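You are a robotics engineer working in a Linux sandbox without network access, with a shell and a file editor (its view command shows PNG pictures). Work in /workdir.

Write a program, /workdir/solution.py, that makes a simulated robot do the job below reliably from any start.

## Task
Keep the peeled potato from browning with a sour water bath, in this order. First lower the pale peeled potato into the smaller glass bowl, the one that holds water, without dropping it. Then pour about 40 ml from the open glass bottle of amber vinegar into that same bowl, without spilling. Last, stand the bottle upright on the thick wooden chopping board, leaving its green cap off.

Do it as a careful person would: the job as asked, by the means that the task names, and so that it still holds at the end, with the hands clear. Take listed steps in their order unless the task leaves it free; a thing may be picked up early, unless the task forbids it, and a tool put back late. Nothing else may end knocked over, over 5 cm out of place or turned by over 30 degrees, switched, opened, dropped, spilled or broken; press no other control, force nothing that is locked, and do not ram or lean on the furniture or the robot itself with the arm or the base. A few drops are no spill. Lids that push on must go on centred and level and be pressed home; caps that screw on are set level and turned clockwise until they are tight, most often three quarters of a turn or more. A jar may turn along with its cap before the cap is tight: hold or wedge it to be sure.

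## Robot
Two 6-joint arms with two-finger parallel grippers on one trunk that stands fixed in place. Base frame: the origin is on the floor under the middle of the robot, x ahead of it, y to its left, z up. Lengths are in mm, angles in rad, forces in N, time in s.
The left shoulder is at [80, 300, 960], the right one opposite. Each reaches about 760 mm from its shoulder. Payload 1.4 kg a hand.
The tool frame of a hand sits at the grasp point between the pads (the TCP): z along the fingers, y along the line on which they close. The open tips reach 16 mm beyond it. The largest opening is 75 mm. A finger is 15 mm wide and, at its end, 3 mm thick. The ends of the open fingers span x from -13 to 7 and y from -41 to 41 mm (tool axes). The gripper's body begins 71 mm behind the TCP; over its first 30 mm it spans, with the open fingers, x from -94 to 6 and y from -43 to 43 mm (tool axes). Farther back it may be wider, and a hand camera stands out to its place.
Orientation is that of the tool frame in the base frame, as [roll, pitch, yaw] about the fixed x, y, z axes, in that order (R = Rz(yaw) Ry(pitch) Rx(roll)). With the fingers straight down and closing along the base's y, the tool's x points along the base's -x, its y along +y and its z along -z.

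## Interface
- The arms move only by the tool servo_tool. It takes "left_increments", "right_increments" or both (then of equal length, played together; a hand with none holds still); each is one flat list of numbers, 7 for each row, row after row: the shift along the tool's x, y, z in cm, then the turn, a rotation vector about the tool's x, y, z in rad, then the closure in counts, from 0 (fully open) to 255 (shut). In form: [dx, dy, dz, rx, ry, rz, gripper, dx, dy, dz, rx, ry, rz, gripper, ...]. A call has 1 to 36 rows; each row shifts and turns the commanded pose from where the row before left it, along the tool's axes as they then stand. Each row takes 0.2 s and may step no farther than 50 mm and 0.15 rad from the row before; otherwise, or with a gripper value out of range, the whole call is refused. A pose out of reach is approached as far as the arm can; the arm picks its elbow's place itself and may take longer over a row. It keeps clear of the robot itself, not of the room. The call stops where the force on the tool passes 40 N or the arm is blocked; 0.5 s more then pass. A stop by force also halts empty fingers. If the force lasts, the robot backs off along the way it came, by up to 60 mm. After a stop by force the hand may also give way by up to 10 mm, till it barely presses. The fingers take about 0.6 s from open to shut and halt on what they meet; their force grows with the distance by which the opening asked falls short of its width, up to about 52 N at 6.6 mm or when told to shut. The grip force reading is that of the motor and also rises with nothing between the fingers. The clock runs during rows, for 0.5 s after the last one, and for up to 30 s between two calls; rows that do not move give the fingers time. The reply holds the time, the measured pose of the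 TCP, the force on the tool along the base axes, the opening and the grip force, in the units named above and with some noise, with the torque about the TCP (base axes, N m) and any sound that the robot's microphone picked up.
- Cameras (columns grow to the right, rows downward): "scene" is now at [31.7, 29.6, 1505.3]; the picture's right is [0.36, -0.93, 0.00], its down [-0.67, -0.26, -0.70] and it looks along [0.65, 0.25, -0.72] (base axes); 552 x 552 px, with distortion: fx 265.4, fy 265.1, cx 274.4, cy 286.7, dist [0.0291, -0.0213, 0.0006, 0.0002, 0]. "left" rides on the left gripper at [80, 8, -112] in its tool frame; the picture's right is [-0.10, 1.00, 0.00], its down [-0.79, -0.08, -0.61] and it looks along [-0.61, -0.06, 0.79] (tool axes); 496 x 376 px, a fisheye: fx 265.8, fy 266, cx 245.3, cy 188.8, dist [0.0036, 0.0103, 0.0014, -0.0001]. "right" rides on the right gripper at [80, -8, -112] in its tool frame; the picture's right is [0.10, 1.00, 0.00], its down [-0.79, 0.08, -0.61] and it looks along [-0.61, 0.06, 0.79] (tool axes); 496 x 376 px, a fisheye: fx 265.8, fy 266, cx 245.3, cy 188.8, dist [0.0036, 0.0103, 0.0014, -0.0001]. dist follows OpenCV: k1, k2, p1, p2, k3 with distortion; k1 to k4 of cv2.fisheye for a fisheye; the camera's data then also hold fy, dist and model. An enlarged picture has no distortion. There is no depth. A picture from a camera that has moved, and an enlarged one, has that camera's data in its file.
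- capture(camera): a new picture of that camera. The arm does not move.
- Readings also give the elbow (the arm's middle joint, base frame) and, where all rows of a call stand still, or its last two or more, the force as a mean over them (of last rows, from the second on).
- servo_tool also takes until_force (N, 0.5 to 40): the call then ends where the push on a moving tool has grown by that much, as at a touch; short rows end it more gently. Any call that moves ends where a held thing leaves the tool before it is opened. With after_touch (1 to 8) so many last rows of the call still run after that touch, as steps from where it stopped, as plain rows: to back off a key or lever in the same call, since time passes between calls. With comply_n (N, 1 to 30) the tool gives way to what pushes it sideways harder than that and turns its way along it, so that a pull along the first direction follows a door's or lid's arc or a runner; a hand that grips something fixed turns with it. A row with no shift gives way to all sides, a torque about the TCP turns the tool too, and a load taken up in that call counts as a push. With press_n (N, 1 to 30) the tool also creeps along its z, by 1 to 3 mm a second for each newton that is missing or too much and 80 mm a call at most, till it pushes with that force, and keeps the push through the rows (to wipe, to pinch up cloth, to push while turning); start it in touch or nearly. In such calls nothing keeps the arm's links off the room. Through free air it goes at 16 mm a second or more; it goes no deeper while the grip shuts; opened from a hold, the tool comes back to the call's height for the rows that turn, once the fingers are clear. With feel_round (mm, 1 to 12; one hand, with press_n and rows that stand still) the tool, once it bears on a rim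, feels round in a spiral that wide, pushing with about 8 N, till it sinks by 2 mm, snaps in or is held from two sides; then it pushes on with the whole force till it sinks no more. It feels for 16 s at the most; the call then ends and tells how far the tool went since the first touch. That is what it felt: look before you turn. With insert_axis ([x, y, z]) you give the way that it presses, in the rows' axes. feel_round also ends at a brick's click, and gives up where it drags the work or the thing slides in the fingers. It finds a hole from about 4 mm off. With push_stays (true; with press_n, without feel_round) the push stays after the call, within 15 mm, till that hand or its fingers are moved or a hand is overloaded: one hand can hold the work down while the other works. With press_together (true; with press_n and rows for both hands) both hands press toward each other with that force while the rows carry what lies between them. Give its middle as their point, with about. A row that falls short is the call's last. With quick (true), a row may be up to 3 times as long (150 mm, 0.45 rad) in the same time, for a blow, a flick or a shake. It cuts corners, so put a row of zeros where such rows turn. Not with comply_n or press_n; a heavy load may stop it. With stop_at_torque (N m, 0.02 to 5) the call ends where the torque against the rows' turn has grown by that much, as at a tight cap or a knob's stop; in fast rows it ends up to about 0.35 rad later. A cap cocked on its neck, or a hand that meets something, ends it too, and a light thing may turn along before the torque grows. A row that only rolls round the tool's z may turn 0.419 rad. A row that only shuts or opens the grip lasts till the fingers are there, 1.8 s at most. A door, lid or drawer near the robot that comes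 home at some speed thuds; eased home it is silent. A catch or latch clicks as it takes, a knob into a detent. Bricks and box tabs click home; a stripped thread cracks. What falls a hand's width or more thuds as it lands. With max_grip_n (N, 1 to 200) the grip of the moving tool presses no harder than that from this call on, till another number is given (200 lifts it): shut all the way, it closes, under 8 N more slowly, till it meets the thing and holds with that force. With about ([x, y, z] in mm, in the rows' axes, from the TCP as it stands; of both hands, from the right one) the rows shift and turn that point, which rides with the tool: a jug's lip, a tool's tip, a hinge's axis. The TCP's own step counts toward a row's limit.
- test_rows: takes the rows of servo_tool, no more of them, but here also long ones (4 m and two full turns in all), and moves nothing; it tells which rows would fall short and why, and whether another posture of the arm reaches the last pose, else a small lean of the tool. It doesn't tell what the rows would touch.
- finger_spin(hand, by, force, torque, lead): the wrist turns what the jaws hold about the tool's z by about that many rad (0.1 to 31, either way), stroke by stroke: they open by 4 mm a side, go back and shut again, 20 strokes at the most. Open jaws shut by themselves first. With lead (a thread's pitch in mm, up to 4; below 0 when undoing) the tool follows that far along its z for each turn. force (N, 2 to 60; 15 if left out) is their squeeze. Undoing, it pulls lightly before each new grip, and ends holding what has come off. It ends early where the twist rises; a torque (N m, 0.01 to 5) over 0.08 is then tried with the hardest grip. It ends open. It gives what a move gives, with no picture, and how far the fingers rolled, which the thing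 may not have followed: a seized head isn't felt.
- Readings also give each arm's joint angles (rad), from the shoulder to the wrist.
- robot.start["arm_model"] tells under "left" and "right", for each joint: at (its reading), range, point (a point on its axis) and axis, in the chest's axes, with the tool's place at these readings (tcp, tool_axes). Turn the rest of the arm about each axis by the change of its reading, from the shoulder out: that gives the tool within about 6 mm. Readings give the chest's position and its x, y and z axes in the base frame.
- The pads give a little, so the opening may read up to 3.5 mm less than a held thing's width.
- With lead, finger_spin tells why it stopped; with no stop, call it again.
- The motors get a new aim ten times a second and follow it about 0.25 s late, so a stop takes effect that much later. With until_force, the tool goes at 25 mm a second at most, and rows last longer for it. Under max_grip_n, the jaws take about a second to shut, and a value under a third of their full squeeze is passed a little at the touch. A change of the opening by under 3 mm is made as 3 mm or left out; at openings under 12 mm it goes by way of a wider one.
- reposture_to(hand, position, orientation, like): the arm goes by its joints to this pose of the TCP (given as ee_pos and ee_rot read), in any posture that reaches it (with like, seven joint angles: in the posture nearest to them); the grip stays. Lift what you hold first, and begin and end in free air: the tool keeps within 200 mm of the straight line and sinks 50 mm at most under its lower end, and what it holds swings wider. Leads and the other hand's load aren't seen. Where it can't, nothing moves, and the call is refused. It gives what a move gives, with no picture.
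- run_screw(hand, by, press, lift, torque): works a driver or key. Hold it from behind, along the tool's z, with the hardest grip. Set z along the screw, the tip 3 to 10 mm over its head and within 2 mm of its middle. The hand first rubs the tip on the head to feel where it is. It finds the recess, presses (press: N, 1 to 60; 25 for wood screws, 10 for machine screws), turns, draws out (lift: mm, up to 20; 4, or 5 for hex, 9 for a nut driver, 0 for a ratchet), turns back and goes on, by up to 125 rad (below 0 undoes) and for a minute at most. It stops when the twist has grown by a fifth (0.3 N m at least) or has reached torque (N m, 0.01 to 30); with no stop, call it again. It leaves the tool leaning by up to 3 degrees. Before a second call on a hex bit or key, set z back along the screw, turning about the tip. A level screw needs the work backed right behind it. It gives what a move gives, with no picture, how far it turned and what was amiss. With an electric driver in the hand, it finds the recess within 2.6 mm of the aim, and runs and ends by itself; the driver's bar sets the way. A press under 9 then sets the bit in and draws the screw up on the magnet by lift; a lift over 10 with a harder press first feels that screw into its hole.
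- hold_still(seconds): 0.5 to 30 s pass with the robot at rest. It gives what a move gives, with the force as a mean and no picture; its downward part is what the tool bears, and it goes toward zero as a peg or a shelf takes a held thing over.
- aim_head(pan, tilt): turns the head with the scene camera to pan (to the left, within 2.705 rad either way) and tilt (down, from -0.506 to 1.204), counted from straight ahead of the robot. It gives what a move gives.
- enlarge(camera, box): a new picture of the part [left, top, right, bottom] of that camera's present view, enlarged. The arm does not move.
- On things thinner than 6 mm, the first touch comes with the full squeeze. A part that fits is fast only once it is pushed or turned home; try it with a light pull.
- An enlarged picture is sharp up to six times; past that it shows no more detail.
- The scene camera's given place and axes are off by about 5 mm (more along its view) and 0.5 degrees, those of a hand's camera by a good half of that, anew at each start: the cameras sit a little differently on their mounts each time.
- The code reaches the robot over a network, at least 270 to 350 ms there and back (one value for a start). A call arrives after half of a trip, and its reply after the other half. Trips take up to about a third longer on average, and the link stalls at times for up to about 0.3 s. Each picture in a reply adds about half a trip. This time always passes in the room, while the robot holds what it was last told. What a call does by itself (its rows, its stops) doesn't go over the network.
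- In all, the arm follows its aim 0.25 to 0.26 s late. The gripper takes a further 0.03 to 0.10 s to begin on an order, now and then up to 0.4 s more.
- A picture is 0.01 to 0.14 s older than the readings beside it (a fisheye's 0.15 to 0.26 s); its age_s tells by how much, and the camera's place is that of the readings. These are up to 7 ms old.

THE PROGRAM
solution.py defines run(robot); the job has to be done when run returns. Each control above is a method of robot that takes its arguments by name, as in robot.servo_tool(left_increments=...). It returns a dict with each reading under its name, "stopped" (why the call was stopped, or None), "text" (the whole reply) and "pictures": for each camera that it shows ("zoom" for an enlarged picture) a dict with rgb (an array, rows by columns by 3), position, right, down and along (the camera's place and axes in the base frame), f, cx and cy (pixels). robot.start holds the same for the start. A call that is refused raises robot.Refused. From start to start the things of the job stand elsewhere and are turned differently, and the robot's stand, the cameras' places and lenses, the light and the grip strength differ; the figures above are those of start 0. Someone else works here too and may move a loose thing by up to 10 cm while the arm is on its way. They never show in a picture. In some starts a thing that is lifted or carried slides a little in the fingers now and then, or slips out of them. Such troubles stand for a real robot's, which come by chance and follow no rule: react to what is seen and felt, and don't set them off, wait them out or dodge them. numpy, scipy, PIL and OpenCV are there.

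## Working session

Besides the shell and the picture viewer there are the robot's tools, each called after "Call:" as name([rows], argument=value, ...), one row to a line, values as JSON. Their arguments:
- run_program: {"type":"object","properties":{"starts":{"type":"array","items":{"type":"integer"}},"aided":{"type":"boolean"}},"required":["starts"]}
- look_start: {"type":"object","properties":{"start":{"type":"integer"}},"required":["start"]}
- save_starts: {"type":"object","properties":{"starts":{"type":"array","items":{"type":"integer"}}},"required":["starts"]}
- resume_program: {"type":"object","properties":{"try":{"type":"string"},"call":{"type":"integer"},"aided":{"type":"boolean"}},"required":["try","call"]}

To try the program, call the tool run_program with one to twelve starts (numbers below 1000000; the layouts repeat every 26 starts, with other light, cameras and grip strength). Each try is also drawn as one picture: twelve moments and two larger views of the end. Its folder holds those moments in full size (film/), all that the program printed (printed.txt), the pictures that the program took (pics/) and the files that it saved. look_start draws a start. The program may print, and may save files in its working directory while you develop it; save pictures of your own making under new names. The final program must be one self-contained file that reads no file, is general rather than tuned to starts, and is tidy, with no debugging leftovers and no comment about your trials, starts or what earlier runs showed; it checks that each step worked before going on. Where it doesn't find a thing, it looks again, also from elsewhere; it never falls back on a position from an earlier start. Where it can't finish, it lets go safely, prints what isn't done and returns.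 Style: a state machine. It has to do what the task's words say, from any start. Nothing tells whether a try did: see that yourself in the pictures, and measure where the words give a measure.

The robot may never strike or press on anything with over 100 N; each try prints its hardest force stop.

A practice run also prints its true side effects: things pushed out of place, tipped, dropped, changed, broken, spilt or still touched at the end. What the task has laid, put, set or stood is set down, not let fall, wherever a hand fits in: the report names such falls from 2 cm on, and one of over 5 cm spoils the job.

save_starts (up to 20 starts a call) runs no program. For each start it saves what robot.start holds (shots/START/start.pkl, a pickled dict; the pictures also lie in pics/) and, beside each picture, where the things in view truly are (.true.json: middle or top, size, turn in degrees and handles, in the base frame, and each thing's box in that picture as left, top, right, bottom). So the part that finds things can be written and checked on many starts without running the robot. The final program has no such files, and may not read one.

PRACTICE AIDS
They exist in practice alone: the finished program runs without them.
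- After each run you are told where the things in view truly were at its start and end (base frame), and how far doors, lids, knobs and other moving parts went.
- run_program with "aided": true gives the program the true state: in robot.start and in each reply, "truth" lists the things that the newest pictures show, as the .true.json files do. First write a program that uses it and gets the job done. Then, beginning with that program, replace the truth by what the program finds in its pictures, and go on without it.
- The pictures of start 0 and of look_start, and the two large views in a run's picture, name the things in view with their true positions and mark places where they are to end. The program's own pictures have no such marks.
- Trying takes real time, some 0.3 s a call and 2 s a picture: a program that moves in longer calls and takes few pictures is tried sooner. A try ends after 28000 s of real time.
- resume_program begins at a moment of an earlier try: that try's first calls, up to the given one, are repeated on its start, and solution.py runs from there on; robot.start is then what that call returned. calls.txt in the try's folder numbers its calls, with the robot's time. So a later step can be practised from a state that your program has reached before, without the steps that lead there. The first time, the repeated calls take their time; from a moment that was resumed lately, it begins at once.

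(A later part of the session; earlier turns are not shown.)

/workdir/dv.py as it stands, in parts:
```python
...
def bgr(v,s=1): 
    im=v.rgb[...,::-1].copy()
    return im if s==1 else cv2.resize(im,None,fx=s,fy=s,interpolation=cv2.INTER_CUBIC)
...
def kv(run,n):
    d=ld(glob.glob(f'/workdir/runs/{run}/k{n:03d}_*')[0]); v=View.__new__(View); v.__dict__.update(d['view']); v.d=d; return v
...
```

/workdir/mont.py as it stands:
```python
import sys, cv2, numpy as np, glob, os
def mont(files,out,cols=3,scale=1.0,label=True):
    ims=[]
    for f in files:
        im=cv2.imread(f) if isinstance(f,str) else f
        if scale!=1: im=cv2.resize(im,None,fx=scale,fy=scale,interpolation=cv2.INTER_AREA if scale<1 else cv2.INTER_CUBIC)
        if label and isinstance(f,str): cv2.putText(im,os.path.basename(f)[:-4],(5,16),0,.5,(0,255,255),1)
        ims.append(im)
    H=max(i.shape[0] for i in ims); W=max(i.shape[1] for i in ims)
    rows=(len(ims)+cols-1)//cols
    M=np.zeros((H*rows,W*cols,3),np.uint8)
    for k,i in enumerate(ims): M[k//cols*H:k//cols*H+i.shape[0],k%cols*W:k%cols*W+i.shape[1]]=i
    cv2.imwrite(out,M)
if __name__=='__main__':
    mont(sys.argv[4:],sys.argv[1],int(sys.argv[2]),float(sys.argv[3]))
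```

```bash
cd /workdir; cat src/d_vision.py
```

```text
# ---------------------------------------------------------------- finding things in pictures

BOWL_SEEN, POTATO_SEEN, RING_SEEN, OUTLINE_SEEN = 0.5, 0.28, 0.3, 0.55


def log_colours(view, blur):
    return np.log(cv2.GaussianBlur(view.rgb.astype(np.float32), (0, 0), blur) + 10.0)


def level_grid(centre, half, step, yaw=0.0):
    """A square grid of points on a level plane."""
    offsets = np.arange(-half, half + step / 2, step)
    x, y = np.meshgrid(offsets, offsets, indexing="ij")
    return centre + np.stack([x, y, 0 * x], -1) @ turn(UP * yaw).T


def covered(view, things, margin):
    """Mask of the pixels that the things take up."""
    mask = np.zeros((view.height, view.width), np.uint8)
    for thing in things:
        pixels = np.clip(view.project(thing.hull()), -2000, 2000)
        cv2.fillConvexPoly(mask, cv2.convexHull(np.round(pixels).astype(np.int32)), 1)
    return cv2.dilate(mask, np.ones((2 * margin + 1,) * 2, np.uint8)) > 0


def climb(score, start, steps, rounds=9, batch=120):
    """Shrinking random search for the highest score of a batch-wise function."""
    random = np.random.default_rng(0)
    best, steps = np.array(start, float), np.array(steps, float)
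    for _ in range(rounds):
        trials = np.vstack([best, best + random.normal(size=(batch, len(best))) * steps])
        scores = score(trials)
        best, steps = trials[scores.argmax()], steps * 0.68
    return best, float(scores.max())


def find_board(view):
    """The board: the patch of its size that is most orange against what lies around it."""
    rgb = cv2.GaussianBlur(view.rgb.astype(np.float32), (0, 0), 0.8)
    orange = rgb[..., 0] - rgb[..., 2]
    step, best = 5.0, (0.0, None)
    inner = tuple(int(2 * h / step) | 1 for h in BOARD_HALF)
    outer = tuple(n + 10 for n in inner)
    share = np.prod(inner) / np.prod(outer)
    for yaw in rad(np.arange(-30, 31, 5)):
        grid = level_grid(np.array([600.0, 100.0, BOARD_TOP]), 650.0, step, yaw)
        pixels = view.project(grid)
        top = sample(orange, pixels)
        inside = ndimage.uniform_filter(top, inner)
        around = (ndimage.uniform_filter(top, outer) - share * inside) / (1 - share)
        in_view = ndimage.uniform_filter(view.shows(pixels).astype(np.float32), outer, mode="constant") > 0.97
        peak = np.unravel_index(((inside - around) * in_view).argmax(), top.shape)
        contrast = (inside - around)[peak] * in_view[peak]
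        if contrast > best[0]:
            best = (contrast, (*grid[peak][:2], yaw), contrast / inside[peak])
    log('find board', best)  # DEV
    return Board(*best[1]) if best[1] and best[2] > 0.25 else None


def refine_board(view, board):
    """Lay the board's outline on the edges where its top is brighter than what lies beyond."""
    red = log_colours(view, 0.8)[..., 0].copy()
    along = np.linspace(-0.9, 0.9, 40)
    normals = np.repeat([[1.0, 0], [-1, 0], [0, 1], [0, -1]], len(along), axis=0)
    edge = (normals + np.tile(along, 4)[:, None] * normals[:, ::-1]) * BOARD_HALF

    def score(trials):
        axes = Rotation.from_rotvec(trials[:, 2:] * UP).as_matrix()[:, :, :2]
        centres = np.column_stack([trials[:, :2], np.full(len(trials), BOARD_TOP)])
        inner, outer = (sample(red, view.project(centres[:, None] + (edge + s * normals) @ axes.transpose(0, 2, 1)))
                        for s in (-5.0, 5.0))
        return np.tanh(inner - outer).mean(-1)

    start = (*board.centre[:2], turn_vector(board.axes)[2])
    best, quality = climb(score, start, (12.0, 12.0, 0.04))
    log('board', best, quality)  # DEV
    return Board(*best) if quality > 0.2 else None


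def find_bowl(view, near, reach, hidden):
    """The water bowl, by the thin dark and bright lines that its rim draws, and how clearly it shows."""
    colours, free = log_colours(view, 0.6).mean(-1), (~hidden).astype(np.float32)
    ring = circle(np.zeros(3), 1.0, 144)
    rim_radius, rim_level = BOWL_RADIUS - 2.0, BOARD_TOP + BOWL_HEIGHT - 1.5

    def score(trials):
        centres = np.column_stack([trials, np.full(len(trials), rim_level)])
        bands = np.stack([sample(colours, view.project(centres[:, None] + ring * (rim_radius + s)))
                          for s in (-3.0, -1.5, 0.0, 1.5, 3.0)])
        bands = bands.reshape(5, len(trials), -1, 4).mean(-1)
        pixels = view.project(centres[:, None] + ring[1::4] * rim_radius)
        usable = sample(free, pixels) * view.shows(pixels, 3)
        lines = np.tanh(np.abs(np.diff(bands, 2, axis=0)).mean(0) / 0.12)
        return (lines * usable).sum(-1) / np.maximum(usable.sum(-1), 14.0)

    trials = level_grid(near, reach, 3.0).reshape(-1, 3)[:, :2]
    scores = np.concatenate([score(part) for part in np.array_split(trials, len(trials) // 1000 + 1)])
    best, quality = climb(score, trials[scores.argmax()], (1.5, 1.5), 4, 40)
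    log('bowl', best, quality, np.median(scores))  # DEV
    return Bowl(np.append(best, BOARD_TOP)), quality


def paleness(view, board):
    """For each pixel, how far its colour leans from the board's wood toward the yellow of peeled potato."""
    colours = log_colours(view, 1.0)
    pixels = view.project(level_grid(board.centre, 200.0, 8.0)).reshape(-1, 2)
    wood = sample(colours, pixels[view.shows(pixels)]) if view.shows(pixels).sum() > 40 else colours.reshape(-1, 3)
    wood = np.median(wood[wood[:, 0] > np.percentile(wood[:, 0], 90) - 0.7], axis=0)
    red, green, blue = np.moveaxis(colours - wood, -1, 0)
    pale = (green - red) - 0.25 * (blue - red)
    return np.where((green > -1.0) & (green - red < 0.5), pale, 0.0).astype(np.float32)


class PotatoFinder:
    """Scores poses of the lying potato in one picture, by how pale its outline's inside is against the outside."""

    ANGLES = np.linspace(0, 2 * np.pi, 48, endpoint=False)

    def __init__(self, view, board, hidden=None):
        self.view, self.board = view, board
        self.colours = log_colours(view, 0.8)
        self.pale = np.clip(paleness(view, board), 0.0, 0.14) / 0.14
        self.free = np.ones(self.pale.shape, np.float32) if hidden is None else (~hidden).astype(np.float32)

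    def outline(self, centres, axes, sizes):
        """Points (size, pose, angle) where the line of sight grazes the potato, grown about its middle."""
        eye = np.einsum("nji,nj->ni", axes, self.view.origin - centres) / POTATO_HALF
        square = dot(eye, eye)[:, None]
        u = unit(np.cross(eye, [1.0, 0.013, 0.007]))
        v = unit(np.cross(eye, u))
        around = np.cos(self.ANGLES)[:, None] * u[:, None] + np.sin(self.ANGLES)[:, None] * v[:, None]
        ball = (eye / square)[:, None] + np.sqrt(np.maximum(1 - 1 / square, 0))[:, None] * around
        return centres[:, None] + np.multiply.outer(sizes, (ball * POTATO_HALF) @ axes.transpose(0, 2, 1))

    def lying(self, trials):
        return self.board.put(trials) + POTATO_HALF[2] * UP, turn(trials[:, 2:] * UP)

    def score(self, centres, axes):
        pixels = self.view.project(self.outline(centres, axes, np.array([0.3, 0.65, 0.9, 1.1, 1.3])))
        usable = sample(self.free, pixels) * self.view.shows(pixels, 1)
        pale = sample(self.pale, pixels)
        inside = (pale[:3] * usable[:3]).sum((0, 2)) / (usable[:3].sum((0, 2)) + 6.0)
        outside = (pale[3:] * usable[3:]).sum((0, 2)) / (usable[3:].sum((0, 2)) + 1.0)
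        step = sample(self.colours, pixels[2]) - sample(self.colours, pixels[3])
        both = usable[2] * usable[3]
        edge = (np.tanh(np.linalg.norm(step, axis=-1) / 0.4) * both).sum(-1) / (both.sum(-1) + 2.0)
        return (inside - outside) * np.minimum(both.mean(-1) / 0.6, 1.0), edge

    def search(self, near, reach):
        """The potato within reach of a place, and how clearly it shows."""
        def merit(trials):
            contrast, edge = self.score(*self.lying(trials))
            return contrast * (0.5 + edge)

        places = level_grid(near, reach, 6.0).reshape(-1, 3)
        middles = self.view.project(self.lying(places)[0])
        pale = sample(cv2.GaussianBlur(self.pale * self.free, (0, 0), 4.0), middles) * self.view.shows(middles)
        places = places[np.argsort(-pale)[:900]]
        trials = np.vstack([places * [1, 1, 0] + yaw * UP for yaw in np.arange(6) * np.pi / 6])
        best = climb(merit, trials[merit(trials).argmax()], (4.0, 4.0, 0.2), 8, 60)[0]
        centres, axes = self.lying(best[None])
        contrast, edge = self.score(centres, axes)
        log('potato', best, contrast[0], edge[0])  # DEV
        return Potato(centres[0], axes[0]), float(contrast[0])


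class BottleFinder:
    """Scores bottle poses in one picture, by the glass's outline and the green ring on the neck."""

    HEIGHTS = np.linspace(8.0, 208.0, 80)
    RUN = 5

    def __init__(self, view, hidden=None):
        self.view = view
        self.colours = log_colours(view, 0.7)
        self.green = np.clip(self.colours[..., 1] - self.colours[..., 0] + 0.05, 0.0, 0.45) / 0.45
        self.free = np.ones(self.green.shape, np.float32) if hidden is None else (~hidden).astype(np.float32)

    def _frame(self, feet, axes):
        """For each pose: the camera's height along the axis, its distance, the ways toward it and across."""
        to_camera = self.view.origin - feet
        height = (to_camera * axes).sum(-1, keepdims=True)
        toward = to_camera - height * axes
        distance = np.linalg.norm(toward, axis=-1, keepdims=True)
        return height, distance, toward / distance, np.cross(axes, toward / distance)

    def outline(self, feet, axes):
        """Points (pose, side, height) where the line of sight grazes the glass."""
        height, distance, toward, across = self._frame(feet, axes)
        z = self.HEIGHTS
        r, slope = bottle_radius(z), (bottle_radius(z + 3) - bottle_radius(z - 3)) / 6
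        sine = np.clip((r + slope * (height - z)) / distance, -0.98, 0.98)
        middle = feet[:, None] + z[:, None] * axes[:, None] + (r * sine)[..., None] * toward[:, None]
        half = (r * np.sqrt(1 - sine ** 2))[..., None] * across[:, None]
        return np.stack([middle - half, middle + half], 1)

    def arc(self, feet, axes, z, radius, angles):
        """Points on the near side of a circle round the bottle."""
        _, _, toward, across = self._frame(feet, axes)
        around = np.cos(angles)[:, None] * toward[:, None] + np.sin(angles)[:, None] * across[:, None]
        return (feet + z * axes)[:, None] + radius * around

    def _usable(self, pixels):
        return sample(self.free, pixels) * self.view.shows(pixels, 1)

    def _edges(self, points):
        pixels = self.view.project(points)
        normal = unit(np.gradient(pixels, axis=-2))[..., ::-1] * [1, -1]
        step = sample(self.colours, pixels + normal) - sample(self.colours, pixels - normal)
        runs = step.reshape(len(points), -1, self.RUN, 3).mean(2)
        usable = self._usable(pixels).reshape(len(points), -1, self.RUN).min(-1)
        strength = np.sqrt(np.linalg.norm(runs, axis=-1) / 0.5)
        return (np.tanh(strength) * usable + 0.4 * (1 - usable)).mean(-1)

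    def ring_score(self, feet, axes):
        pixels = [self.view.project(self.arc(feet, axes, RING_HEIGHT + rise, RING_RADIUS - 0.5, np.linspace(-1.3, 1.3, 11)))
                  for rise in (-5.5, 0.0, 4.5)]
        below, on, above = (sample(self.green, p) for p in pixels)
        return ((on - 0.5 * (below + above)) * self._usable(pixels[1])).mean(-1)

    def outline_score(self, feet, axes):
        return self._edges(self.outline(feet, axes))

    def base_score(self, feet, axes):
        return self._edges(self.arc(feet, axes, 1.5, 30.8, np.linspace(-1.1, 1.1, 20)))

    def search(self, feet):
        """The standing place, of those given, that fits best, and how well the ring and the outline fit."""
        ring = np.concatenate([self.ring_score(part, UP + 0 * part) for part in np.array_split(feet, len(feet) // 5000 + 1)])
        feet = feet[np.argsort(-ring)[:60]]
        start = feet[(self.ring_score(feet, UP + 0 * feet) + self.outline_score(feet, UP + 0 * feet)).argmax()]
        return self.fit(Bottle(start), 2.0, 0.01)

    def fit(self, guess, shift, tilt):
        """The pose near the guess that fits best; shift (mm) and tilt (rad) say how far it may be off."""
        across = np.linalg.svd(guess.axis[None])[2][1:]
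        spread = np.array([shift] * 3 + [tilt] * 2)
        pivot = 120.0

        def poses(trials):
            axes = unit(guess.axis + trials[:, 3:] @ across)
            return guess.at(pivot) + trials[:, :3] - pivot * axes, axes

        def score(trials):
            feet, axes = poses(trials)
            return (self.outline_score(feet, axes) + 0.15 * self.ring_score(feet, axes)
                    + 0.1 * self.base_score(feet, axes) - 0.004 * ((trials / spread) ** 2).sum(-1))

        trials = np.random.default_rng(1).normal(size=(1500, 5)) * spread
        starts = trials[np.argsort(-score(trials))[:3]]
        best = max((climb(score, start, spread * 0.4) for start in starts), key=lambda found: found[1])[0]
        feet, axes = poses(climb(score, best, np.minimum(spread * 0.2, [1, 1, 1, 0.008, 0.008]), 5)[0][None])
        return Bottle(feet[0], axes[0]), float(self.ring_score(feet, axes)[0]), float(self.outline_score(feet, axes)[0])
```

```bash
cd /workdir; cat src/e_register.py; cat dv.py; cat src/z_x4.py; cat t13.py; ls runs runs/008_start2 | head -90
```

```text
def local_contrast(brightness, mask):
    """Fine pattern of brightness within a mask, free of the light's level."""
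    weight = mask.astype(np.float32)
    values = np.log(brightness.astype(np.float32) + 8.0) * weight

    def blur(sigma):
        return cv2.GaussianBlur(values, (0, 0), sigma) / (cv2.GaussianBlur(weight, (0, 0), sigma) + 1e-4)

    return (blur(1.0) - blur(9.0)) * weight


def match_patches(expected, usable, seen, reach, half=16):
    """Pixels of the expected picture, and where their surroundings are found in the seen one."""
    padded = np.pad(seen, reach + half)
    share = ndimage.uniform_filter(usable.astype(np.float32), 2 * half + 1, mode="constant")
    places = np.argwhere(share[::12, ::12] > 0.9) * 12
    places = places[(places >= half).all(1) & (places < np.array(seen.shape) - half).all(1)]
    pairs = []
    for y, x in places[::len(places) // 200 + 1]:
        fit = cv2.matchTemplate(padded[y:y + 2 * (reach + half) + 1, x:x + 2 * (reach + half) + 1],
                                expected[y - half:y + half + 1, x - half:x + half + 1], cv2.TM_CCOEFF_NORMED)
        j, i = np.unravel_index(fit.argmax(), fit.shape)
        if fit[j, i] > 0.5 and 0 < i < 2 * reach and 0 < j < 2 * reach:
            dx, dy = (0.5 * (a - c) / (a - 2 * b + c - 1e-9) for a, b, c in (fit[j, i - 1:i + 2], fit[j - 1:j + 2, i]))
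            pairs.append((x, y, x + i - reach + dx, y + j - reach + dy))
    pairs = np.array(pairs, float).reshape(-1, 4)
    return pairs[:, :2], pairs[:, 2:]


def locate_camera(view, scene):
    """Shift and turn of a hand camera that lay the board's grain on that in the head camera's overview."""
    pixels = np.stack(np.meshgrid(np.arange(view.width), np.arange(view.height)), -1).astype(float)
    rays = view.rays(pixels) @ view.axes
    rgb = view.rgb.astype(np.float32)
    seen = local_contrast(rgb[..., 1], (rgb[..., 0] > 1.25 * rgb[..., 2] + 5) & (rgb[..., 0] > 50))
    overview, board, things = scene.overview, scene.board, scene.things()
    spread = np.array([15.0] * 3 + [0.08] * 3)
    placed = view
    for reach, tolerance in ((56, 5.0), (12, 2.5), (5, 1.5)):
        ways = rays @ placed.axes.T
        points = placed.origin + ways * ((BOARD_TOP - placed.origin[2]) / np.minimum(ways[..., 2:], -1e-3))
        above = overview.project(points)
        usable = ((ways[..., 2] < -0.22) & (board.outside(points) < 0) & overview.shows(above)
                  & (sample(scene.open_wood, above) > 0.5) & ~covered(placed, things, 4))
        expected = local_contrast(sample(overview.rgb[..., 1].astype(np.float32), above), usable)
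        source, found = match_patches(expected, usable, seen, reach)
        if len(source) < 10:
            return None
        points, ways = placed.on_level(source, BOARD_TOP), view.rays(found) @ view.axes
        agreeing = cv2.solvePnPRansac(points, ways[:, :2] / ways[:, 2:], np.eye(3), None, iterationsCount=500,
                                      reprojectionError=tolerance / view.focal[0], flags=cv2.SOLVEPNP_AP3P)[3]
        if agreeing is None or len(agreeing) < 10:
            return None
        points, found = points[agreeing[:, 0]], found[agreeing[:, 0]]

        def misfit(x):
            moved = view.nudged(*np.split(x * spread, 2))
            return np.append((moved.project(points) - found).ravel(), x)

        fit = least_squares(misfit, np.zeros(6), loss="soft_l1")
        shift, spin = np.split(fit.x * spread, 2)
        placed = view.nudged(shift, spin)
    log('locate', len(source), len(points), np.std(fit.fun), shift, deg(spin))  # DEV
    if len(points) < 20 or np.abs(fit.x).max() > 3.5:
        return None
    slopes = fit.jac[:-6] / spread
    covariance = 4.0 * np.linalg.inv(slopes.T @ slopes) + np.diag([1.0] * 3 + [0.004] * 3) ** 2
    return shift, spin, np.linalg.inv(covariance)


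FINGER_EDGES = np.array([[[-37.9, 37.0, -33.3], [-3.5, 36.4, 13.9]], [[6.6, 37.1, 15.1], [5.5, 41.0, -50.7]],
                         [[7.0, 39.8, 15.7], [6.9, 44.8, -12.0]], [[6.9, 44.8, -12.0], [14.0, 55.1, -57.7]]])


def mount_shift(view):
    """How far a hand camera (placed in tool axes) sits from its given place, by where it sees the open fingers."""
    brightness = log_colours(view, 0.8).mean(-1)
    edges = np.moveaxis(np.linspace(FINGER_EDGES[:, 0], FINGER_EDGES[:, 1], 14)[1:-1], 0, 1)
    edges = np.concatenate([edges, edges * [1, -1, 1]])

    def score(trials):
        pixels = view.project(edges - trials[:, None, None])
        normal = unit(np.gradient(pixels, axis=-2))[..., ::-1] * [1, -1]
        step = sample(brightness, pixels + normal) - sample(brightness, pixels - normal)
        return np.tanh(np.sqrt(np.abs(step.reshape(len(trials), -1, 4).mean(-1)) / 0.5)).mean(-1)

    trials = np.random.default_rng(0).normal(size=(2500, 3)) * 4.0
    shift, quality = climb(score, trials[score(trials).argmax()], (1.5, 1.5, 1.5), 7, 60)
    log('mount', shift, quality)  # DEV
    return shift


def own_fingers(view, arm):
    """Mask of what a hand's own fingers and gripper cover in its camera's picture."""
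    h = arm.opening / 2
    finger = np.array([[8, h - 1, 17], [-7, h - 1, 17], [8, h + 5, 17], [8, h + 24, -55], [8, h - 1, -70], [-62, h - 1, -70]])
    rack = np.array([[x, y, z] for x in (8.0, -90.0) for y in (-60.0, 0.0, 60.0) for z in (-65.0, -100.0)])
    mask = np.zeros((view.height, view.width), np.uint8)
    p, R = arm.pose
    for part in (finger, finger * [1, -1, 1], rack):
        pixels = np.clip(view.project(p + part @ R.T), -3000, 3000)
        cv2.fillConvexPoly(mask, cv2.convexHull(np.round(pixels).astype(np.int32)), 1)
    return mask > 0
import sys, glob, pickle, os, json, time
for _f in sorted(glob.glob('/workdir/src/[a-w]_*.py')): exec(compile(open(_f).read(),_f,'exec'))
from mont import mont
np.set_printoptions(precision=1,suppress=True,linewidth=200)
def log(*a): pass
def keep(*a): pass
def ld(f): return pickle.load(open(f,'rb'))
def vw(r): return View(list(r['pictures'].values())[0])
def tr(r): return {t['name']:t for t in r['truth']}
def bgr(v,s=1): 
    im=v.rgb[...,::-1].copy()
    return im if s==1 else cv2.resize(im,None,fx=s,fy=s,interpolation=cv2.INTER_CUBIC)
def draw(im,v,P,col=(0,255,255),s=1,closed=False,dots=False):
    q=(v.project(P)+.5)*s-.5
    if dots:
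        for a in q.reshape(-1,2):
            if np.abs(a).max()<5000: cv2.circle(im,(int(a[0]*16),int(a[1]*16)),20,col,-1,cv2.LINE_AA,4)
    else: cv2.polylines(im,[np.clip(q*16,-1e6,1e6).astype(np.int32)],closed,col,1,cv2.LINE_AA,4)
def circ(c,r,n=60):
    a=np.linspace(0,2*np.pi,n); return np.asarray(c,float)+r*np.c_[np.cos(a),np.sin(a),0*a]
def kv(run,n):
    d=ld(glob.glob(f'/workdir/runs/{run}/k{n:03d}_*')[0]); v=View.__new__(View); v.__dict__.update(d['view']); v.d=d; return v
def drawb(im,v,b,col=(0,255,255),s=1):
    F=BottleFinder(v); o=F.outline(b.foot[None],b.axis[None])[0]
    for k in (0,1): draw(im,v,o[k][::2],col,s,dots=True)
    draw(im,v,F.arc(b.foot[None],b.axis[None],RING_HEIGHT,RING_RADIUS,np.linspace(-1.5,1.5,9))[0],col,s,dots=True)
    draw(im,v,F.arc(b.foot[None],b.axis[None],1.5,30.8,np.linspace(-1.5,1.5,9))[0],col,s,dots=True)

def run(robot):
    rec = []
    S = robot.start; K = Kinematics(S['arm_model']['left'], np.array(S['chest position']))
    def rd(r): return np.array(r['left_ee_pos']), Rotation.from_euler('xyz', r['left_ee_rot']).as_matrix()
    p, R = rd(S); C = [p, R]; T = [p, R]
    com = R.T @ (-15 * UP) + [0, 0, -20]
    KP = np.array([80, 80, 80, 25, 25, 25.])
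    def sag(p, R, m):
        J = K.twists(p, R)[:, :6]; F = -9.81 * m * UP
        return J.T @ np.r_[F, np.cross(R @ com, F)] / 1000 / KP
    def cmd(name, poses, masses=None):
        rows = []
        for k, (p1, R1) in enumerate(poses):
            s = sag(p1, R1, .65 if masses is None else masses[k])
            pc, Rc = K.chain(K.angles(p1, R1) - s)[2]
            rows += [*(C[1].T @ (pc - C[0]) / 10), *turn_vector(C[1].T @ Rc), 255]
            C[:] = pc, Rc
        T[:] = poses[-1]
        r = robot.servo_tool(left_increments=[float(x) for x in rows])
        rec.append((name, tuple(T), tuple(C), s, r))
    def step(name, dp=(0, 0, 0), dw=(0, 0, 0), n=1):
        cmd(name, [(T[0] + np.array(dp) * k / n, turn(np.array(dw) * k / n) @ T[1]) for k in range(1, n + 1)])
    def still(s):
        rec.append(('still', tuple(T), tuple(C), rec[-1][3], robot.hold_still(seconds=s)))
    cmd('load', [(p, R)] * 8, np.linspace(0, .65, 8))
    step('lift', (-30, 30, 50), n=8); step('zero'); step('lift', (-50, 50, 60), n=8); step('zero'); still(1)
    a, b = K.angles(*T), K.angles(np.array([600., 330, 1130]), turn(UP * .6) @ R)
    cmd('travel', [K.chain(a + (b - a) * t)[2] for t in (1 - np.cos(np.linspace(0, np.pi, 25)[1:])) / 2]); step('zero')
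    for k in range(6): step('up3', (0, 0, 3))
    for k in range(8): step('dn3', (0, 0, -3))
    step('up30', (0, 0, 30), n=4); step('dn30', (0, 0, -30), n=4); step('up30 slow', (0, 0, 30), n=16); step('dn30 slow', (0, 0, -30), n=16)
    h = unit(T[1][:, 2] * [1, 1, 0])
    step('tilt', dw=h * 1.1, n=12); step('zero')
    for k in range(5): step('tilt+', dw=h * .006)
    for k in range(5): step('tilt-', dw=-h * .006)
    step('untilt', dw=-h * .6, n=8); step('tilt', dw=h * .6, n=8); step('untilt', dw=-h * 1.1, n=12)
    keep('rec', (S['arm_model'], S['chest position'], rec))
from dv import *
M,ch,rec=ld(sorted(glob.glob('runs/*_start2/k001_rec*'))[-1]); K=Kinematics(M['left'],np.array(ch))
def rd(r): return np.array(r['left_ee_pos']), Rotation.from_euler('xyz', r['left_ee_rot']).as_matrix()
I=lambda x:np.round(x).astype(int)
for name,T,C,s,r in rec:
    a=K.angles(*rd(r)); print(name.ljust(9),'err',rd(r)[0]-T[0],deg(turn_vector(rd(r)[1]@T[1].T)),'sag',I(1000*s),'q-qt',I(1000*(a-K.angles(*T))),'Fz',r['left_contact_force'][2])
runs:
003_start4
004_start2
005_start0
005_start1
005_start10
005_start11
005_start12
005_start3
005_start4
005_start5
005_start6
005_start7
005_start8
005_start9
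006_start0
006_start12
006_start2
007_start2
008_start2
009_start2
010_start2

runs/008_start2:
calls.txt
film
film.png
k001_head.pkl
k002_zoom.pkl
k003_zoom.pkl
k004_zoom.pkl
k005_left.pkl
k006_left.pkl
k007_left.pkl
k008_left.pkl
k009_zoom.pkl
k010_left.pkl
k011_left.pkl
k012_left.pkl
k013_head.pkl
k014_zoom.pkl
k015_zoom.pkl
k016_zoom.pkl
k017_left.pkl
k018_left.pkl
k019_left.pkl
k020_left.pkl
k021_left.pkl
k022_left.pkl
k023_left.pkl
k024_state.pkl
k025_left.pkl
k026_left.pkl
k027_left.pkl
k028_left.pkl
k029_left.pkl
k030_zoom.pkl
k031_left.pkl
k032_zoom.pkl
k033_left.pkl
k034_zoom.pkl
k035_left.pkl
k036_zoom.pkl
k037_left.pkl
k038_zoom.pkl
k039_left.pkl
k040_left.pkl
k041_left.pkl
k042_left.pkl
log.txt
pics
printed.txt
solution.py
```

```bash
cd /workdir; python3 t13.py; cut -c1-200 runs/008_start2/log.txt | tail -62
```

```text
load      err [-0.2  1.   2.6] [-0.2  0.1 -0.1] sag [ 0 50 34 45 -3  0] q-qt [ 2 -6  0  5 -6 -2] Fz -3.0
lift      err [ -7.7   9.9 -33.4] [ 4.5  4.9 -0.1] sag [ 0 47 34 45 -3  0] q-qt [ 5 24  9 82 -8  0] Fz -5.8
zero      err [ -8.    9.6 -33.3] [ 4.5  4.9 -0.1] sag [ 0 47 34 45 -3  0] q-qt [ 4 24  9 83 -7  0] Fz -7.7
lift      err [ -2.4   4.7 -22.9] [ 3.6  4.  -0.3] sag [ 0 41 34 45 -3  0] q-qt [  7  37 -30  86 -13   3] Fz -7.8
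zero      err [ -2.7   4.8 -23.3] [ 3.7  4.1 -0.2] sag [ 0 41 34 45 -3  0] q-qt [  6  38 -31  88 -10   2] Fz -4.9
still     err [ -2.9   4.8 -23.3] [ 3.7  4.1 -0.2] sag [ 0 41 34 45 -3  0] q-qt [  5  37 -30  88 -10   2] Fz -4.8
travel    err [-19.  -27.3 -29.3] [-3.8  8.9 -3.7] sag [ 0 40 34 45  0  0] q-qt [-28  25 -30 163 -63 -32] Fz -4.6
zero      err [-19.  -27.3 -29.3] [-3.8  8.9 -3.7] sag [ 0 40 34 45  0  0] q-qt [-28  25 -30 163 -63 -32] Fz -5.3
up3       err [-19.3 -26.7 -32.4] [-3.8  9.1 -3.8] sag [ 0 40 33 45  0  0] q-qt [-26  22 -15 153 -65 -30] Fz -11.0
up3       err [-20.6 -21.9 -30.8] [-3.1  9.1 -2.7] sag [ 0 40 33 45  0  0] q-qt [-23  19 -19 161 -45 -27] Fz -14.1
up3       err [-21.4 -18.6 -29.5] [-2.8  8.9 -2.3] sag [ 0 40 33 45  0  0] q-qt [-19  14 -16 159 -40 -23] Fz -9.8
up3       err [-21.6 -16.5 -28.5] [-2.5  8.8 -2.3] sag [ 0 40 33 45  0  0] q-qt [-15  12 -16 158 -40 -18] Fz -15.7
up3       err [-22.1 -14.6 -25.4] [-2.   8.4 -1.8] sag [ 0 40 33 45  0  0] q-qt [-15   8 -19 159 -29 -15] Fz -12.1
up3       err [-21.9 -14.2 -28. ] [-1.9  8.6 -1.7] sag [ 0 40 33 45  0  0] q-qt [-15   9 -11 154 -27 -15] Fz -14.2
dn3       err [-21.9 -14.  -24.6] [-1.9  8.6 -1.7] sag [ 0 40 33 45  0  0] q-qt [-15  14 -33 170 -27 -14] Fz -3.9
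dn3       err [-21.8 -13.7 -22.8] [-1.9  8.6 -1.8] sag [ 0 40 33 45  0  0] q-qt [-14  17 -45 179 -27 -13] Fz -2.5
dn3       err [-22.1 -13.7 -20. ] [-1.8  8.3 -1.8] sag [ 0 40 33 45  0  0] q-qt [-14  15 -49 181 -27 -13] Fz 0.7
dn3       err [-21.1 -14.1 -17.3] [-1.9  7.9 -1.9] sag [ 0 40 33 45  0  0] q-qt [-14  15 -56 180 -29 -14] Fz 0.5
dn3       err [-19.8 -14.2 -15.8] [-1.9  7.5 -1.9] sag [ 0 40 33 45  0  0] q-qt [-15  15 -57 174 -29 -13] Fz -0.8
dn3       err [-18.6 -14.  -18.7] [-1.9  7.5 -2. ] sag [ 0 40 34 45  0  0] q-qt [-14  16 -46 162 -32 -11] Fz -1.3
dn3       err [-18.3 -14.  -15.9] [-1.8  7.4 -2. ] sag [ 0 40 34 45  0  0] q-qt [-14  18 -57 169 -32 -11] Fz -0.2
dn3       err [-18.7 -14.  -12.8] [-1.9  6.9 -2. ] sag [ 0 40 34 45  0  0] q-qt [-14  11 -55 165 -32 -12] Fz 1.8
up30      err [-12.3  -2.2 -11.8] [-0.1  4.5 -0.2] sag [ 0 40 33 45  0  0] q-qt [ -3   4 -18  93   0   3] Fz -12.7
dn30      err [-10.1  -1.3  -2. ] [ 0.1  3.6 -0.3] sag [ 0 40 34 45  0  0] q-qt [ -2   9 -54 108   0   7] Fz 0.8
up30 slow err [-11.3  -0.6 -13.1] [ 0.2  5.  -0.2] sag [ 0 40 33 45  0  0] q-qt [ -1  17 -38 109   2   8] Fz -11.6
dn30 slow err [-5.7  0.  -2.6] [ 0.3  3.2 -0.1] sag [ 0 40 34 45  0  0] q-qt [ -1  22 -63  97   3   8] Fz -5.5
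tilt      err [ -2.7   1.  -14.5] [-0.3  4.6 -0.6] sag [  0  39  32  40  -8 -13] q-qt [  7   8 -19  99 -23 -17] Fz -2.5
zero      err [ -2.7   1.2 -14. ] [-0.2  4.3 -0.6] sag [  0  39  32  40  -8 -13] q-qt [  6   7 -14  89 -21 -13] Fz -4.9
tilt+     err [ -2.4   1.3 -14.1] [-0.3  4.3 -0.7] sag [  0  39  32  40  -8 -13] q-qt [  8   6 -13  88 -25 -14] Fz -5.2
tilt+     err [ -2.3   1.4 -14.1] [-0.4  4.4 -0.7] sag [  0  39  32  40  -8 -13] q-qt [  8   7 -17  94 -26 -17] Fz -5.6
tilt+     err [ -1.7   1.2 -13.7] [-0.4  4.2 -0.8] sag [  0  39  32  40  -8 -13] q-qt [  8   7 -15  88 -27 -15] Fz -8.4
tilt+     err [ -1.8   1.2 -13.5] [-0.5  4.2 -0.9] sag [  0  39  32  39  -8 -13] q-qt [  9   5 -16  91 -29 -17] Fz -5.4
tilt+     err [ -1.8   1.3 -13.4] [-0.6  4.3 -0.9] sag [  0  39  32  39  -8 -13] q-qt [  9   5 -19  97 -31 -20] Fz -4.7
tilt-     err [ -1.8   1.3 -13.5] [-0.3  4.3 -0.9] sag [  0  39  32  39  -8 -13] q-qt [  8   6 -16  91 -29 -13] Fz -5.2
tilt-     err [ -2.    1.2 -14.2] [ 0.1  4.5 -1. ] sag [  0  39  32  40  -8 -13] q-qt [  8   6 -12  87 -27  -6] Fz -4.6
tilt-     err [ -2.3   1.6 -14.2] [ 0.3  4.3 -0.6] sag [  0  39  32  40  -8 -13] q-qt [  6   7  -9  78 -19  -4] Fz -5.0
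tilt-     err [ -2.4   1.8 -14.5] [ 0.5  4.3 -0.7] sag [  0  39  32  40  -8 -13] q-qt [  7   7  -5  74 -19   0] Fz -6.7
tilt-     err [ -3.2   2.5 -16.1] [ 0.3  4.4 -0.4] sag [  0  39  32  40  -8 -13] q-qt [  7   7  -3  76 -17  -6] Fz -9.0
untilt    err [-5.   4.7 -4.7] [1.8 2.9 0. ] sag [ 0 40 33 44 -7 -7] q-qt [  4   9 -22  58   9  28] Fz -12.8
tilt      err [ -3.1   2.5 -10.2] [-0.3  4.2 -0.6] sag [  0  39  32  40  -8 -13] q-qt [  9   3 -23  99 -24 -15] Fz -5.0
untilt    err [-6.7  4.5 -2.5] [1.8 2.4 0.4] sag [ 0 40 34 45  0  0] q-qt [  1   4 -27  63  20  27] Fz -10.7
sight [ 12.1 -19.    4. ] [0.4 1.2] -0.001 0.745
  move left 8 [ 491.8 -125.4 1012. ] err [-1.6 -1.9 -5.2] [ 0.1 -0.1  0.1] F [-5.1  5.7 -0.8] w 74.6 None t 94.5 []
  move left 1 [ 493.6 -123.9 1015. ] err [ 0.2 -0.4 -2.2] [0.1 0.  0.1] F [-4.8  3.3 -1.8] w 74.6 None t 95.6 []
  move left 1 [ 493.4 -123.  1014.3] err [-0.1  0.5 -2.9] [0.5 0.3 0.1] F [-7.5  6.4 -2.1] w 74.6 None t 96.8 []
  move left 1 [ 493.7 -123.2 1015.2] err [ 0.3  0.3 -1.9] [ 0.3  0.5 -0.2] F [-0.9  1.1 -0.4] w 74.6 None t 97.9 []
sight [-1.1  4.6  1.7] [0.7 0.4] 0.0 0.686
  move left 5 [ 519.9 -137.  1025.4] err [ 0.  -0.9  8.3] [-0.7 -0.6  0. ] F [-6.2  4.7 -1.3] w 74.6 None t 100.7 []
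  move left 1 [ 521.  -135.6 1023.4] err [1.1 0.6 6.3] [-0.5 -0.6 -0.3] F [ 0.4 -1.6  3.4] w 74.6 None t 101.8 []
  move left 1 [ 520.2 -135.6 1013.6] err [ 0.3  0.5 -3.5] [ 0.2  0.1 -0.1] F [-4.3  3.2  0.2] w 74.6 None t 102.9 []
  move left 1 [ 519.4 -135.6 1012.8] err [-0.6  0.6 -4.3] [ 0.5  0.3 -0. ] F [-5.1  6.2 -2.6] w 74.6 None t 104.0 []
  move left 5 [ 542.5 -152.9 1019.7] err [-0.9 -1.6  2.5] [-0.   0.1 -0.1] F [-6.3  5.4 -2. ] w 74.6 None t 106.5 []
  move left 1 [ 542.9 -153.1 1019.7] err [-0.5 -1.8  2.6] [-0.1  0.  -0.1] F [-0.5 -1.3  1. ] w 74.6 None t 107.6 []
  move left 1 [ 544.4 -153.4 1016.3] err [ 0.9 -2.1 -0.9] [-0.2 -0.2  0.1] F [ 0.8 -0.9  1.3] w 74.6 None t 108.8 []
  move left 1 [ 544.6 -153.2 1016. ] err [ 1.1 -1.9 -1.2] [-0.2 -0.4  0.1] F [ 4.3 -5.   3. ] w 74.6 None t 109.9 []
  move left 7 [ 545.6 -151.6 1014.6] err [ 1.4  1.6 -1.6] [-0.   0.1 -0.1] F [ 4.1 -4.2  2. ] w 62.0 None t 113.0 []
grip 62.0 52.0
  move left 8 [ 513.3 -124.9 1013.9] err [ -0.7   7.4 -53.2] [ 5.3  5.5 -0.4] F [ 7.2 -7.2 -4.3] w 62.0 None t 116.1 []
  move left 7 [ 503.9 -123.5 1028.6] err [-10.2   8.8 -38.5] [ 4.9  4.7 -0.1] F [ 4.5 -3.  -7.5] w 62.0 None t 118.4 []
  move left 6 [ 509.  -129.2 1057.1] err [ -5.    3.1 -10.1] [ 1.3  1.2 -0.1] F [ 0.3  0.4 -9.7] w 62.0 None t 120.5 []
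  move left 1 [ 512.5 -132.7 1078.7] err [-1.6 -0.4 11.5] [-0.9 -0.8 -0.1] F [ 2.1 -1.9 -7.7] w 62.0 None t 121.6 []
STATE pour
plan [-0.41, -0.28, -0.06, 11.73, 76.15] 1.47
route 0.128 0.084
  move left 29 [ 632.   347.2 1129.3] err [-11.   -6.6  13.6] [-11.2  -5.3   0.7] F [-10.8  -3.2  -5.3] w 62.0 None t 129.5 []
  move left 8 [ 642.9  360.8 1075.9] err [ -0.1   7.1 -39.8] [0.1 5.4 1. ] F [-10.   -3.1 -12. ] w 62.0 None t 132.0 []
  move left 6 [ 644.9  356.2 1092.1] err [  1.9   2.5 -23.7] [0.1 2.8 0.3] F [ 1.4  0.6 -7.9] w 62.0 None t 134.1 []
  move left 4 [ 639.7  352.5 1116.2] err [-3.2 -1.3  0.5] [ 0.  -0.  -0.2] F [-2.1 -0.4 -9.7] w 62.0 None t 135.8 []
  move left 9 [ 640.7  352.4 1111.2] err [-3.3 -4.3 -5.7] [-1.1  1.3 -0.8] F [13.5  2.3 -1.4] w 62.0 None t 139.7 []
  move left 1 [ 642.1  355.4 1112.7] err [-1.9 -1.3 -4.2] [-0.6  0.8 -0.2] F [ 1.3  1.1 -7.3] w 62.0 None t 140.8 []
  move left 1 [ 644.7  355.8 1116. ] err [ 0.6 -0.9 -0.8] [-0.  -0.4 -0. ] F [-1.1  0.5 -8.7] w 62.0 None t 141.9 []
tilt 30 []
  move left 11 [ 653.8  359.3 1114.1] err [ 8.9  0.2 -6.3] [ 0.   0.7 -0.8] F [ 5.3  0.7 -5.4] w 61.7 None t 149.0 []
  move left 1 [ 644.5  358.4 1115.2] err [-0.4 -0.8 -5.2] [0.2 0.1 0. ] F [ 9.2  0.3 -4.9] w 61.7 None t 150.2 []
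  move left 1 [ 643.8  358.2 1116.6] err [-1.1 -0.9 -3.8] [ 0.3  0.1 -0. ] F [ 1.8  0.5 -8.8] w 61.7 None t 151.3 []
  move left 1 [ 644.2  359.  1118.3] err [-0.7 -0.2 -2.1] [ 0.3 -0.   0. ] F [-0.8  0.9 -9.7] w 61.7 None t 152.5 []
tilt 70 []
  move left 8 [ 646.2  360.6 1131.4] err [ 1.3  1.3 10.3] [-0.4 -0.5 -0.2] F [ 5.8  0.3 -4.9] w 61.7 None t 159.1 []
  move left 1 [ 645.1  360.7 1123.8] err [0.1 1.4 2.7] [ 0.1 -0.2  0.2] F [-4.5  0.5 -8.4] w 61.7 None t 160.4 []
  move left 1 [ 645.   359.6 1123.9] err [0.1 0.4 2.9] [ 0.1 -0.3  0.1] F [ 4.1  0.8 -5.5] w 61.7 None t 161.5 []
  move left 1 [ 645.2  359.6 1123.5] err [0.3 0.4 2.5] [ 0.1 -0.3  0.1] F [ 1.8  0.6 -2.1] w 61.7 None t 162.7 []
tilt 76 []
  move left 5 [ 645.5  359.5 1126.9] err [0.5 0.2 5.5] [-0.1 -0.   0.1] F [ 1.2 -0.9 -4.9] w 61.7 None t 168.6 []
  move left 1 [ 644.6  359.8 1122. ] err [-0.3  0.5  0.6] [-0.1 -0.   0.1] F [ 2.5  0.7 -3.8] w 61.7 None t 169.8 []
tilt 79 []
  move left 5 [ 645.9  359.5 1123.5] err [0.9 0.2 1.8] [ 0.  -0.2 -0.3] F [ 0.   0.5 -4.9] w 61.7 None t 175.8 []
tilt 82 []
  move left 4 [ 647.1  360.6 1122.1] err [2.1 1.2 0.1] [ 0.2 -0.3  0.1] F [ 0.4  0.1 -4.2] w 61.7 None t 181.7 []
tilt 84 0]
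right_gripper_width: 74.9
right_finger_force: 0.0
right_joint angles: [-0.731, -0.058, 0.0, 1.55, 1.354, 1.536, -0.124]
right_elbow: [63.0, -303.0, 1223.9]
chest position: [0.2, 0.2, 959.8]
chest axes: [[1.0, 0.0, -0.0001], [0.0, 1.0, -0.0001], [0.0001, 0.0001, 1.0]]
head pan, tilt: [0.099, 0.75]
  move left 11 [ 631.7  353.4 1124.6] err [-12.4  -3.3   7.8] [ 0.9 -1.6  0.5] F [ -8.5  -1.6 -10.3] w 61.7 None t 188.9 []
  move left 4 [ 644.3  358.1 1122.8] err [0.3 1.4 5.9] [ 0.  -0.2  0.5] F [-6.6 -1.5 -9.8] w 61.7 None t 190.6 []
  move left 1 [ 645.3  355.  1119. ] err [ 1.2 -1.7  2.2] [-0.3  0.3 -0.4] F [-13.7  -1.2 -12.6] w 61.7 None t 191.9 []
  move left 1 [ 646.   358.  1115.4] err [ 2.   1.3 -1.5] [-0.2  0.1  0. ] F [ 3.7  0.3 -4.2] w 61.7 None t 193.1 []
  move left 7 [ 645.1  357.6 1125.5] err [2.1 3.8 9.7] [ 1.5 -1.5  0.7] F [ -6.9  -2.4 -10.1] w 61.7 None t 196.6 []
  move left 1 [ 645.   354.7 1118.4] err [2.  0.9 2.7] [ 0.1 -0.7  0.4] F [ 5.6  1.4 -1.9] w 61.7 None t 197.8 []
  move left 1 [ 643.3  353.  1114.3] err [ 0.3 -0.8 -1.5] [-0.1 -0.1 -0.2] F [11.8  3.3  0.1] w 61.7 None t 198.9 []
```

View /workdir/runs/008_start2/film.png

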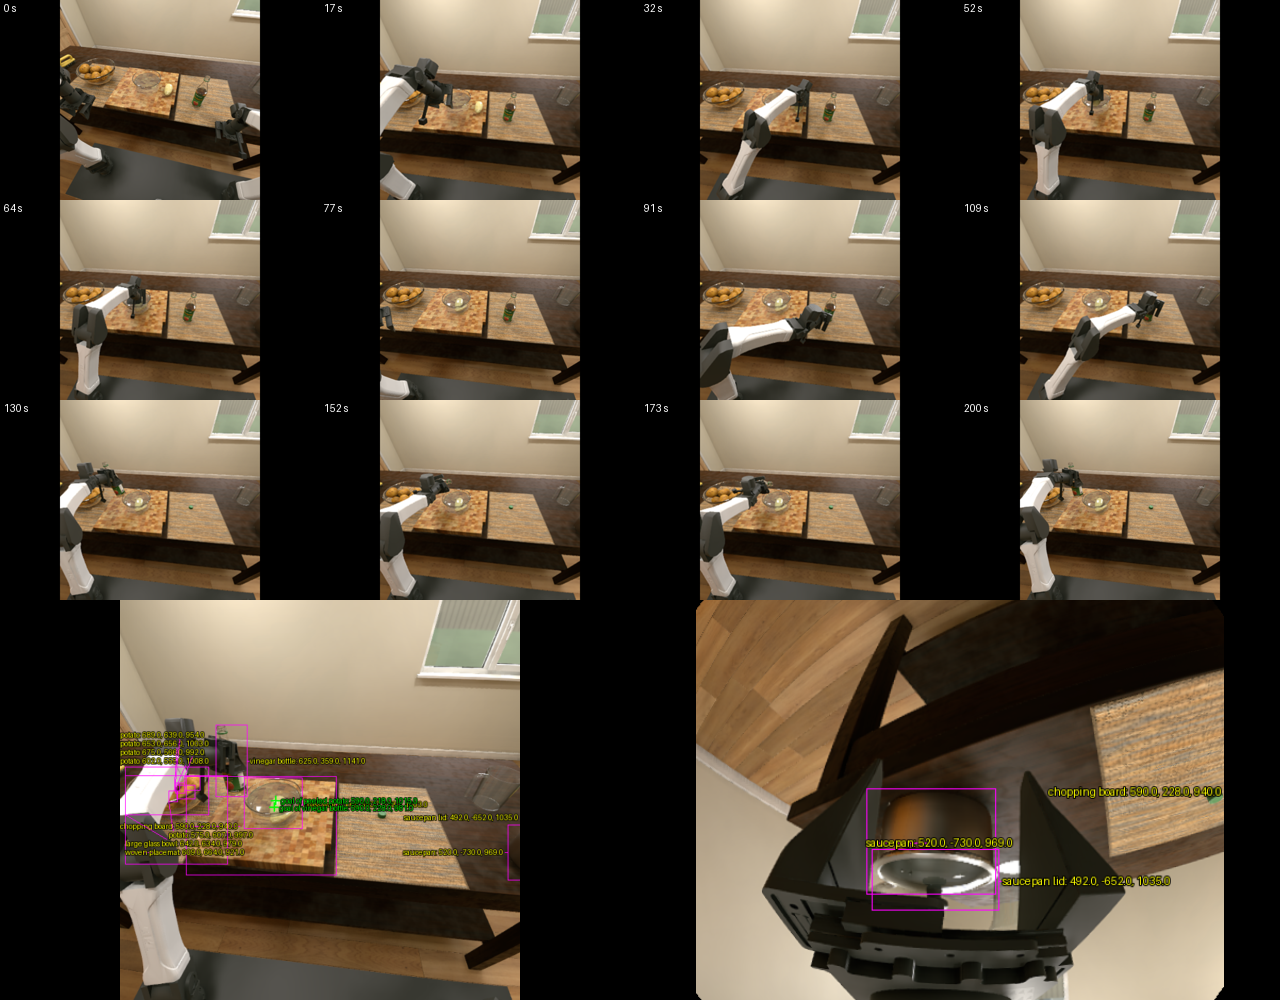

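```bash
cd /workdir; cat mont.py; cat > t14.py <<'E'
from dv import *
ims=[]
for n in (18,19,20,21,22,25):
    v=kv('008_start2',n); ims.append(bgr(v))
for n in (30,38):
    v=kv('008_start2',n); ims.append(cv2.resize(bgr(v),(376,376)))
cv2.imwrite('dbg/a.png',np.vstack([np.hstack(ims[:3]),np.hstack(ims[3:6]),np.hstack(ims[6:]+[np.zeros((376,1488-752,3),np.uint8)])]))
E
python3 t14.py; cat t11.py
```

```text
import sys, cv2, numpy as np, glob, os
def mont(files,out,cols=3,scale=1.0,label=True):
    ims=[]
    for f in files:
        im=cv2.imread(f) if isinstance(f,str) else f
        if scale!=1: im=cv2.resize(im,None,fx=scale,fy=scale,interpolation=cv2.INTER_AREA if scale<1 else cv2.INTER_CUBIC)
        if label and isinstance(f,str): cv2.putText(im,os.path.basename(f)[:-4],(5,16),0,.5,(0,255,255),1)
        ims.append(im)
    H=max(i.shape[0] for i in ims); W=max(i.shape[1] for i in ims)
    rows=(len(ims)+cols-1)//cols
    M=np.zeros((H*rows,W*cols,3),np.uint8)
    for k,i in enumerate(ims): M[k//cols*H:k//cols*H+i.shape[0],k%cols*W:k%cols*W+i.shape[1]]=i
    cv2.imwrite(out,M)
if __name__=='__main__':
    mont(sys.argv[4:],sys.argv[1],int(sys.argv[2]),float(sys.argv[3]))
from dv import *
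import dv
LAY=ld('layouts.pkl'); S=ld('shots/0/start.pkl')
def scene(s):
    T=LAY[s]; sc=Scene(); sc.board=Board(*T['chopping board']['centre'][:2],0); sc.bowl=Bowl([*T['glass water bowl']['centre'][:2],960]); tp=T['peeled potato']
    sc.potato=Potato(tp['centre'],turn(UP*rad(tp['yaw']))); sc.bottle=Bottle([*T['vinegar bottle']['centre'][:2],921]); return sc
class Rb: start=S
if __name__=='__main__':
  for s in range(26):
    sc=scene(s); t0=time.time(); L=[]; dv.log=lambda *a:L.append(a)
    A=Arm(Rb,'left',sc); P=A.planner; o=''
    def last(k,ang): x=np.array(L[-1][1]); x[ang]=deg(x[ang]); return ' %s%s %.1f'%(k,str(x.round().astype(int).tolist()).replace(' ',''),L[-1][2])
    v=P.board_view(A.camera); o+=last('v',[3,4,5])
    g=P.potato_grasp(); o+=last('g',[1,2,3,5])
    if g: held=sc.potato.moved(*inverse(*g[1])); r=P.potato_release(held,70.); o+=last('r',[0,1,2,5])
    sc.potato=None; b=P.bottle_grasp(); o+=last('b',[0,1])
    if not b:
        B=Arm(Rb,'right',sc); b=B.planner.bottle_grasp(); o+=last('RB',[0,1])
    if b:
        held=sc.bottle.moved(*inverse(*beside(sc.bottle,*b))); sc.bottle=None; P.pour(held,rad([0,30,55,75,92])); o+=last('p',[0,2])
    print('%2d'%s,o,'%.1f'%(time.time()-t0))
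```

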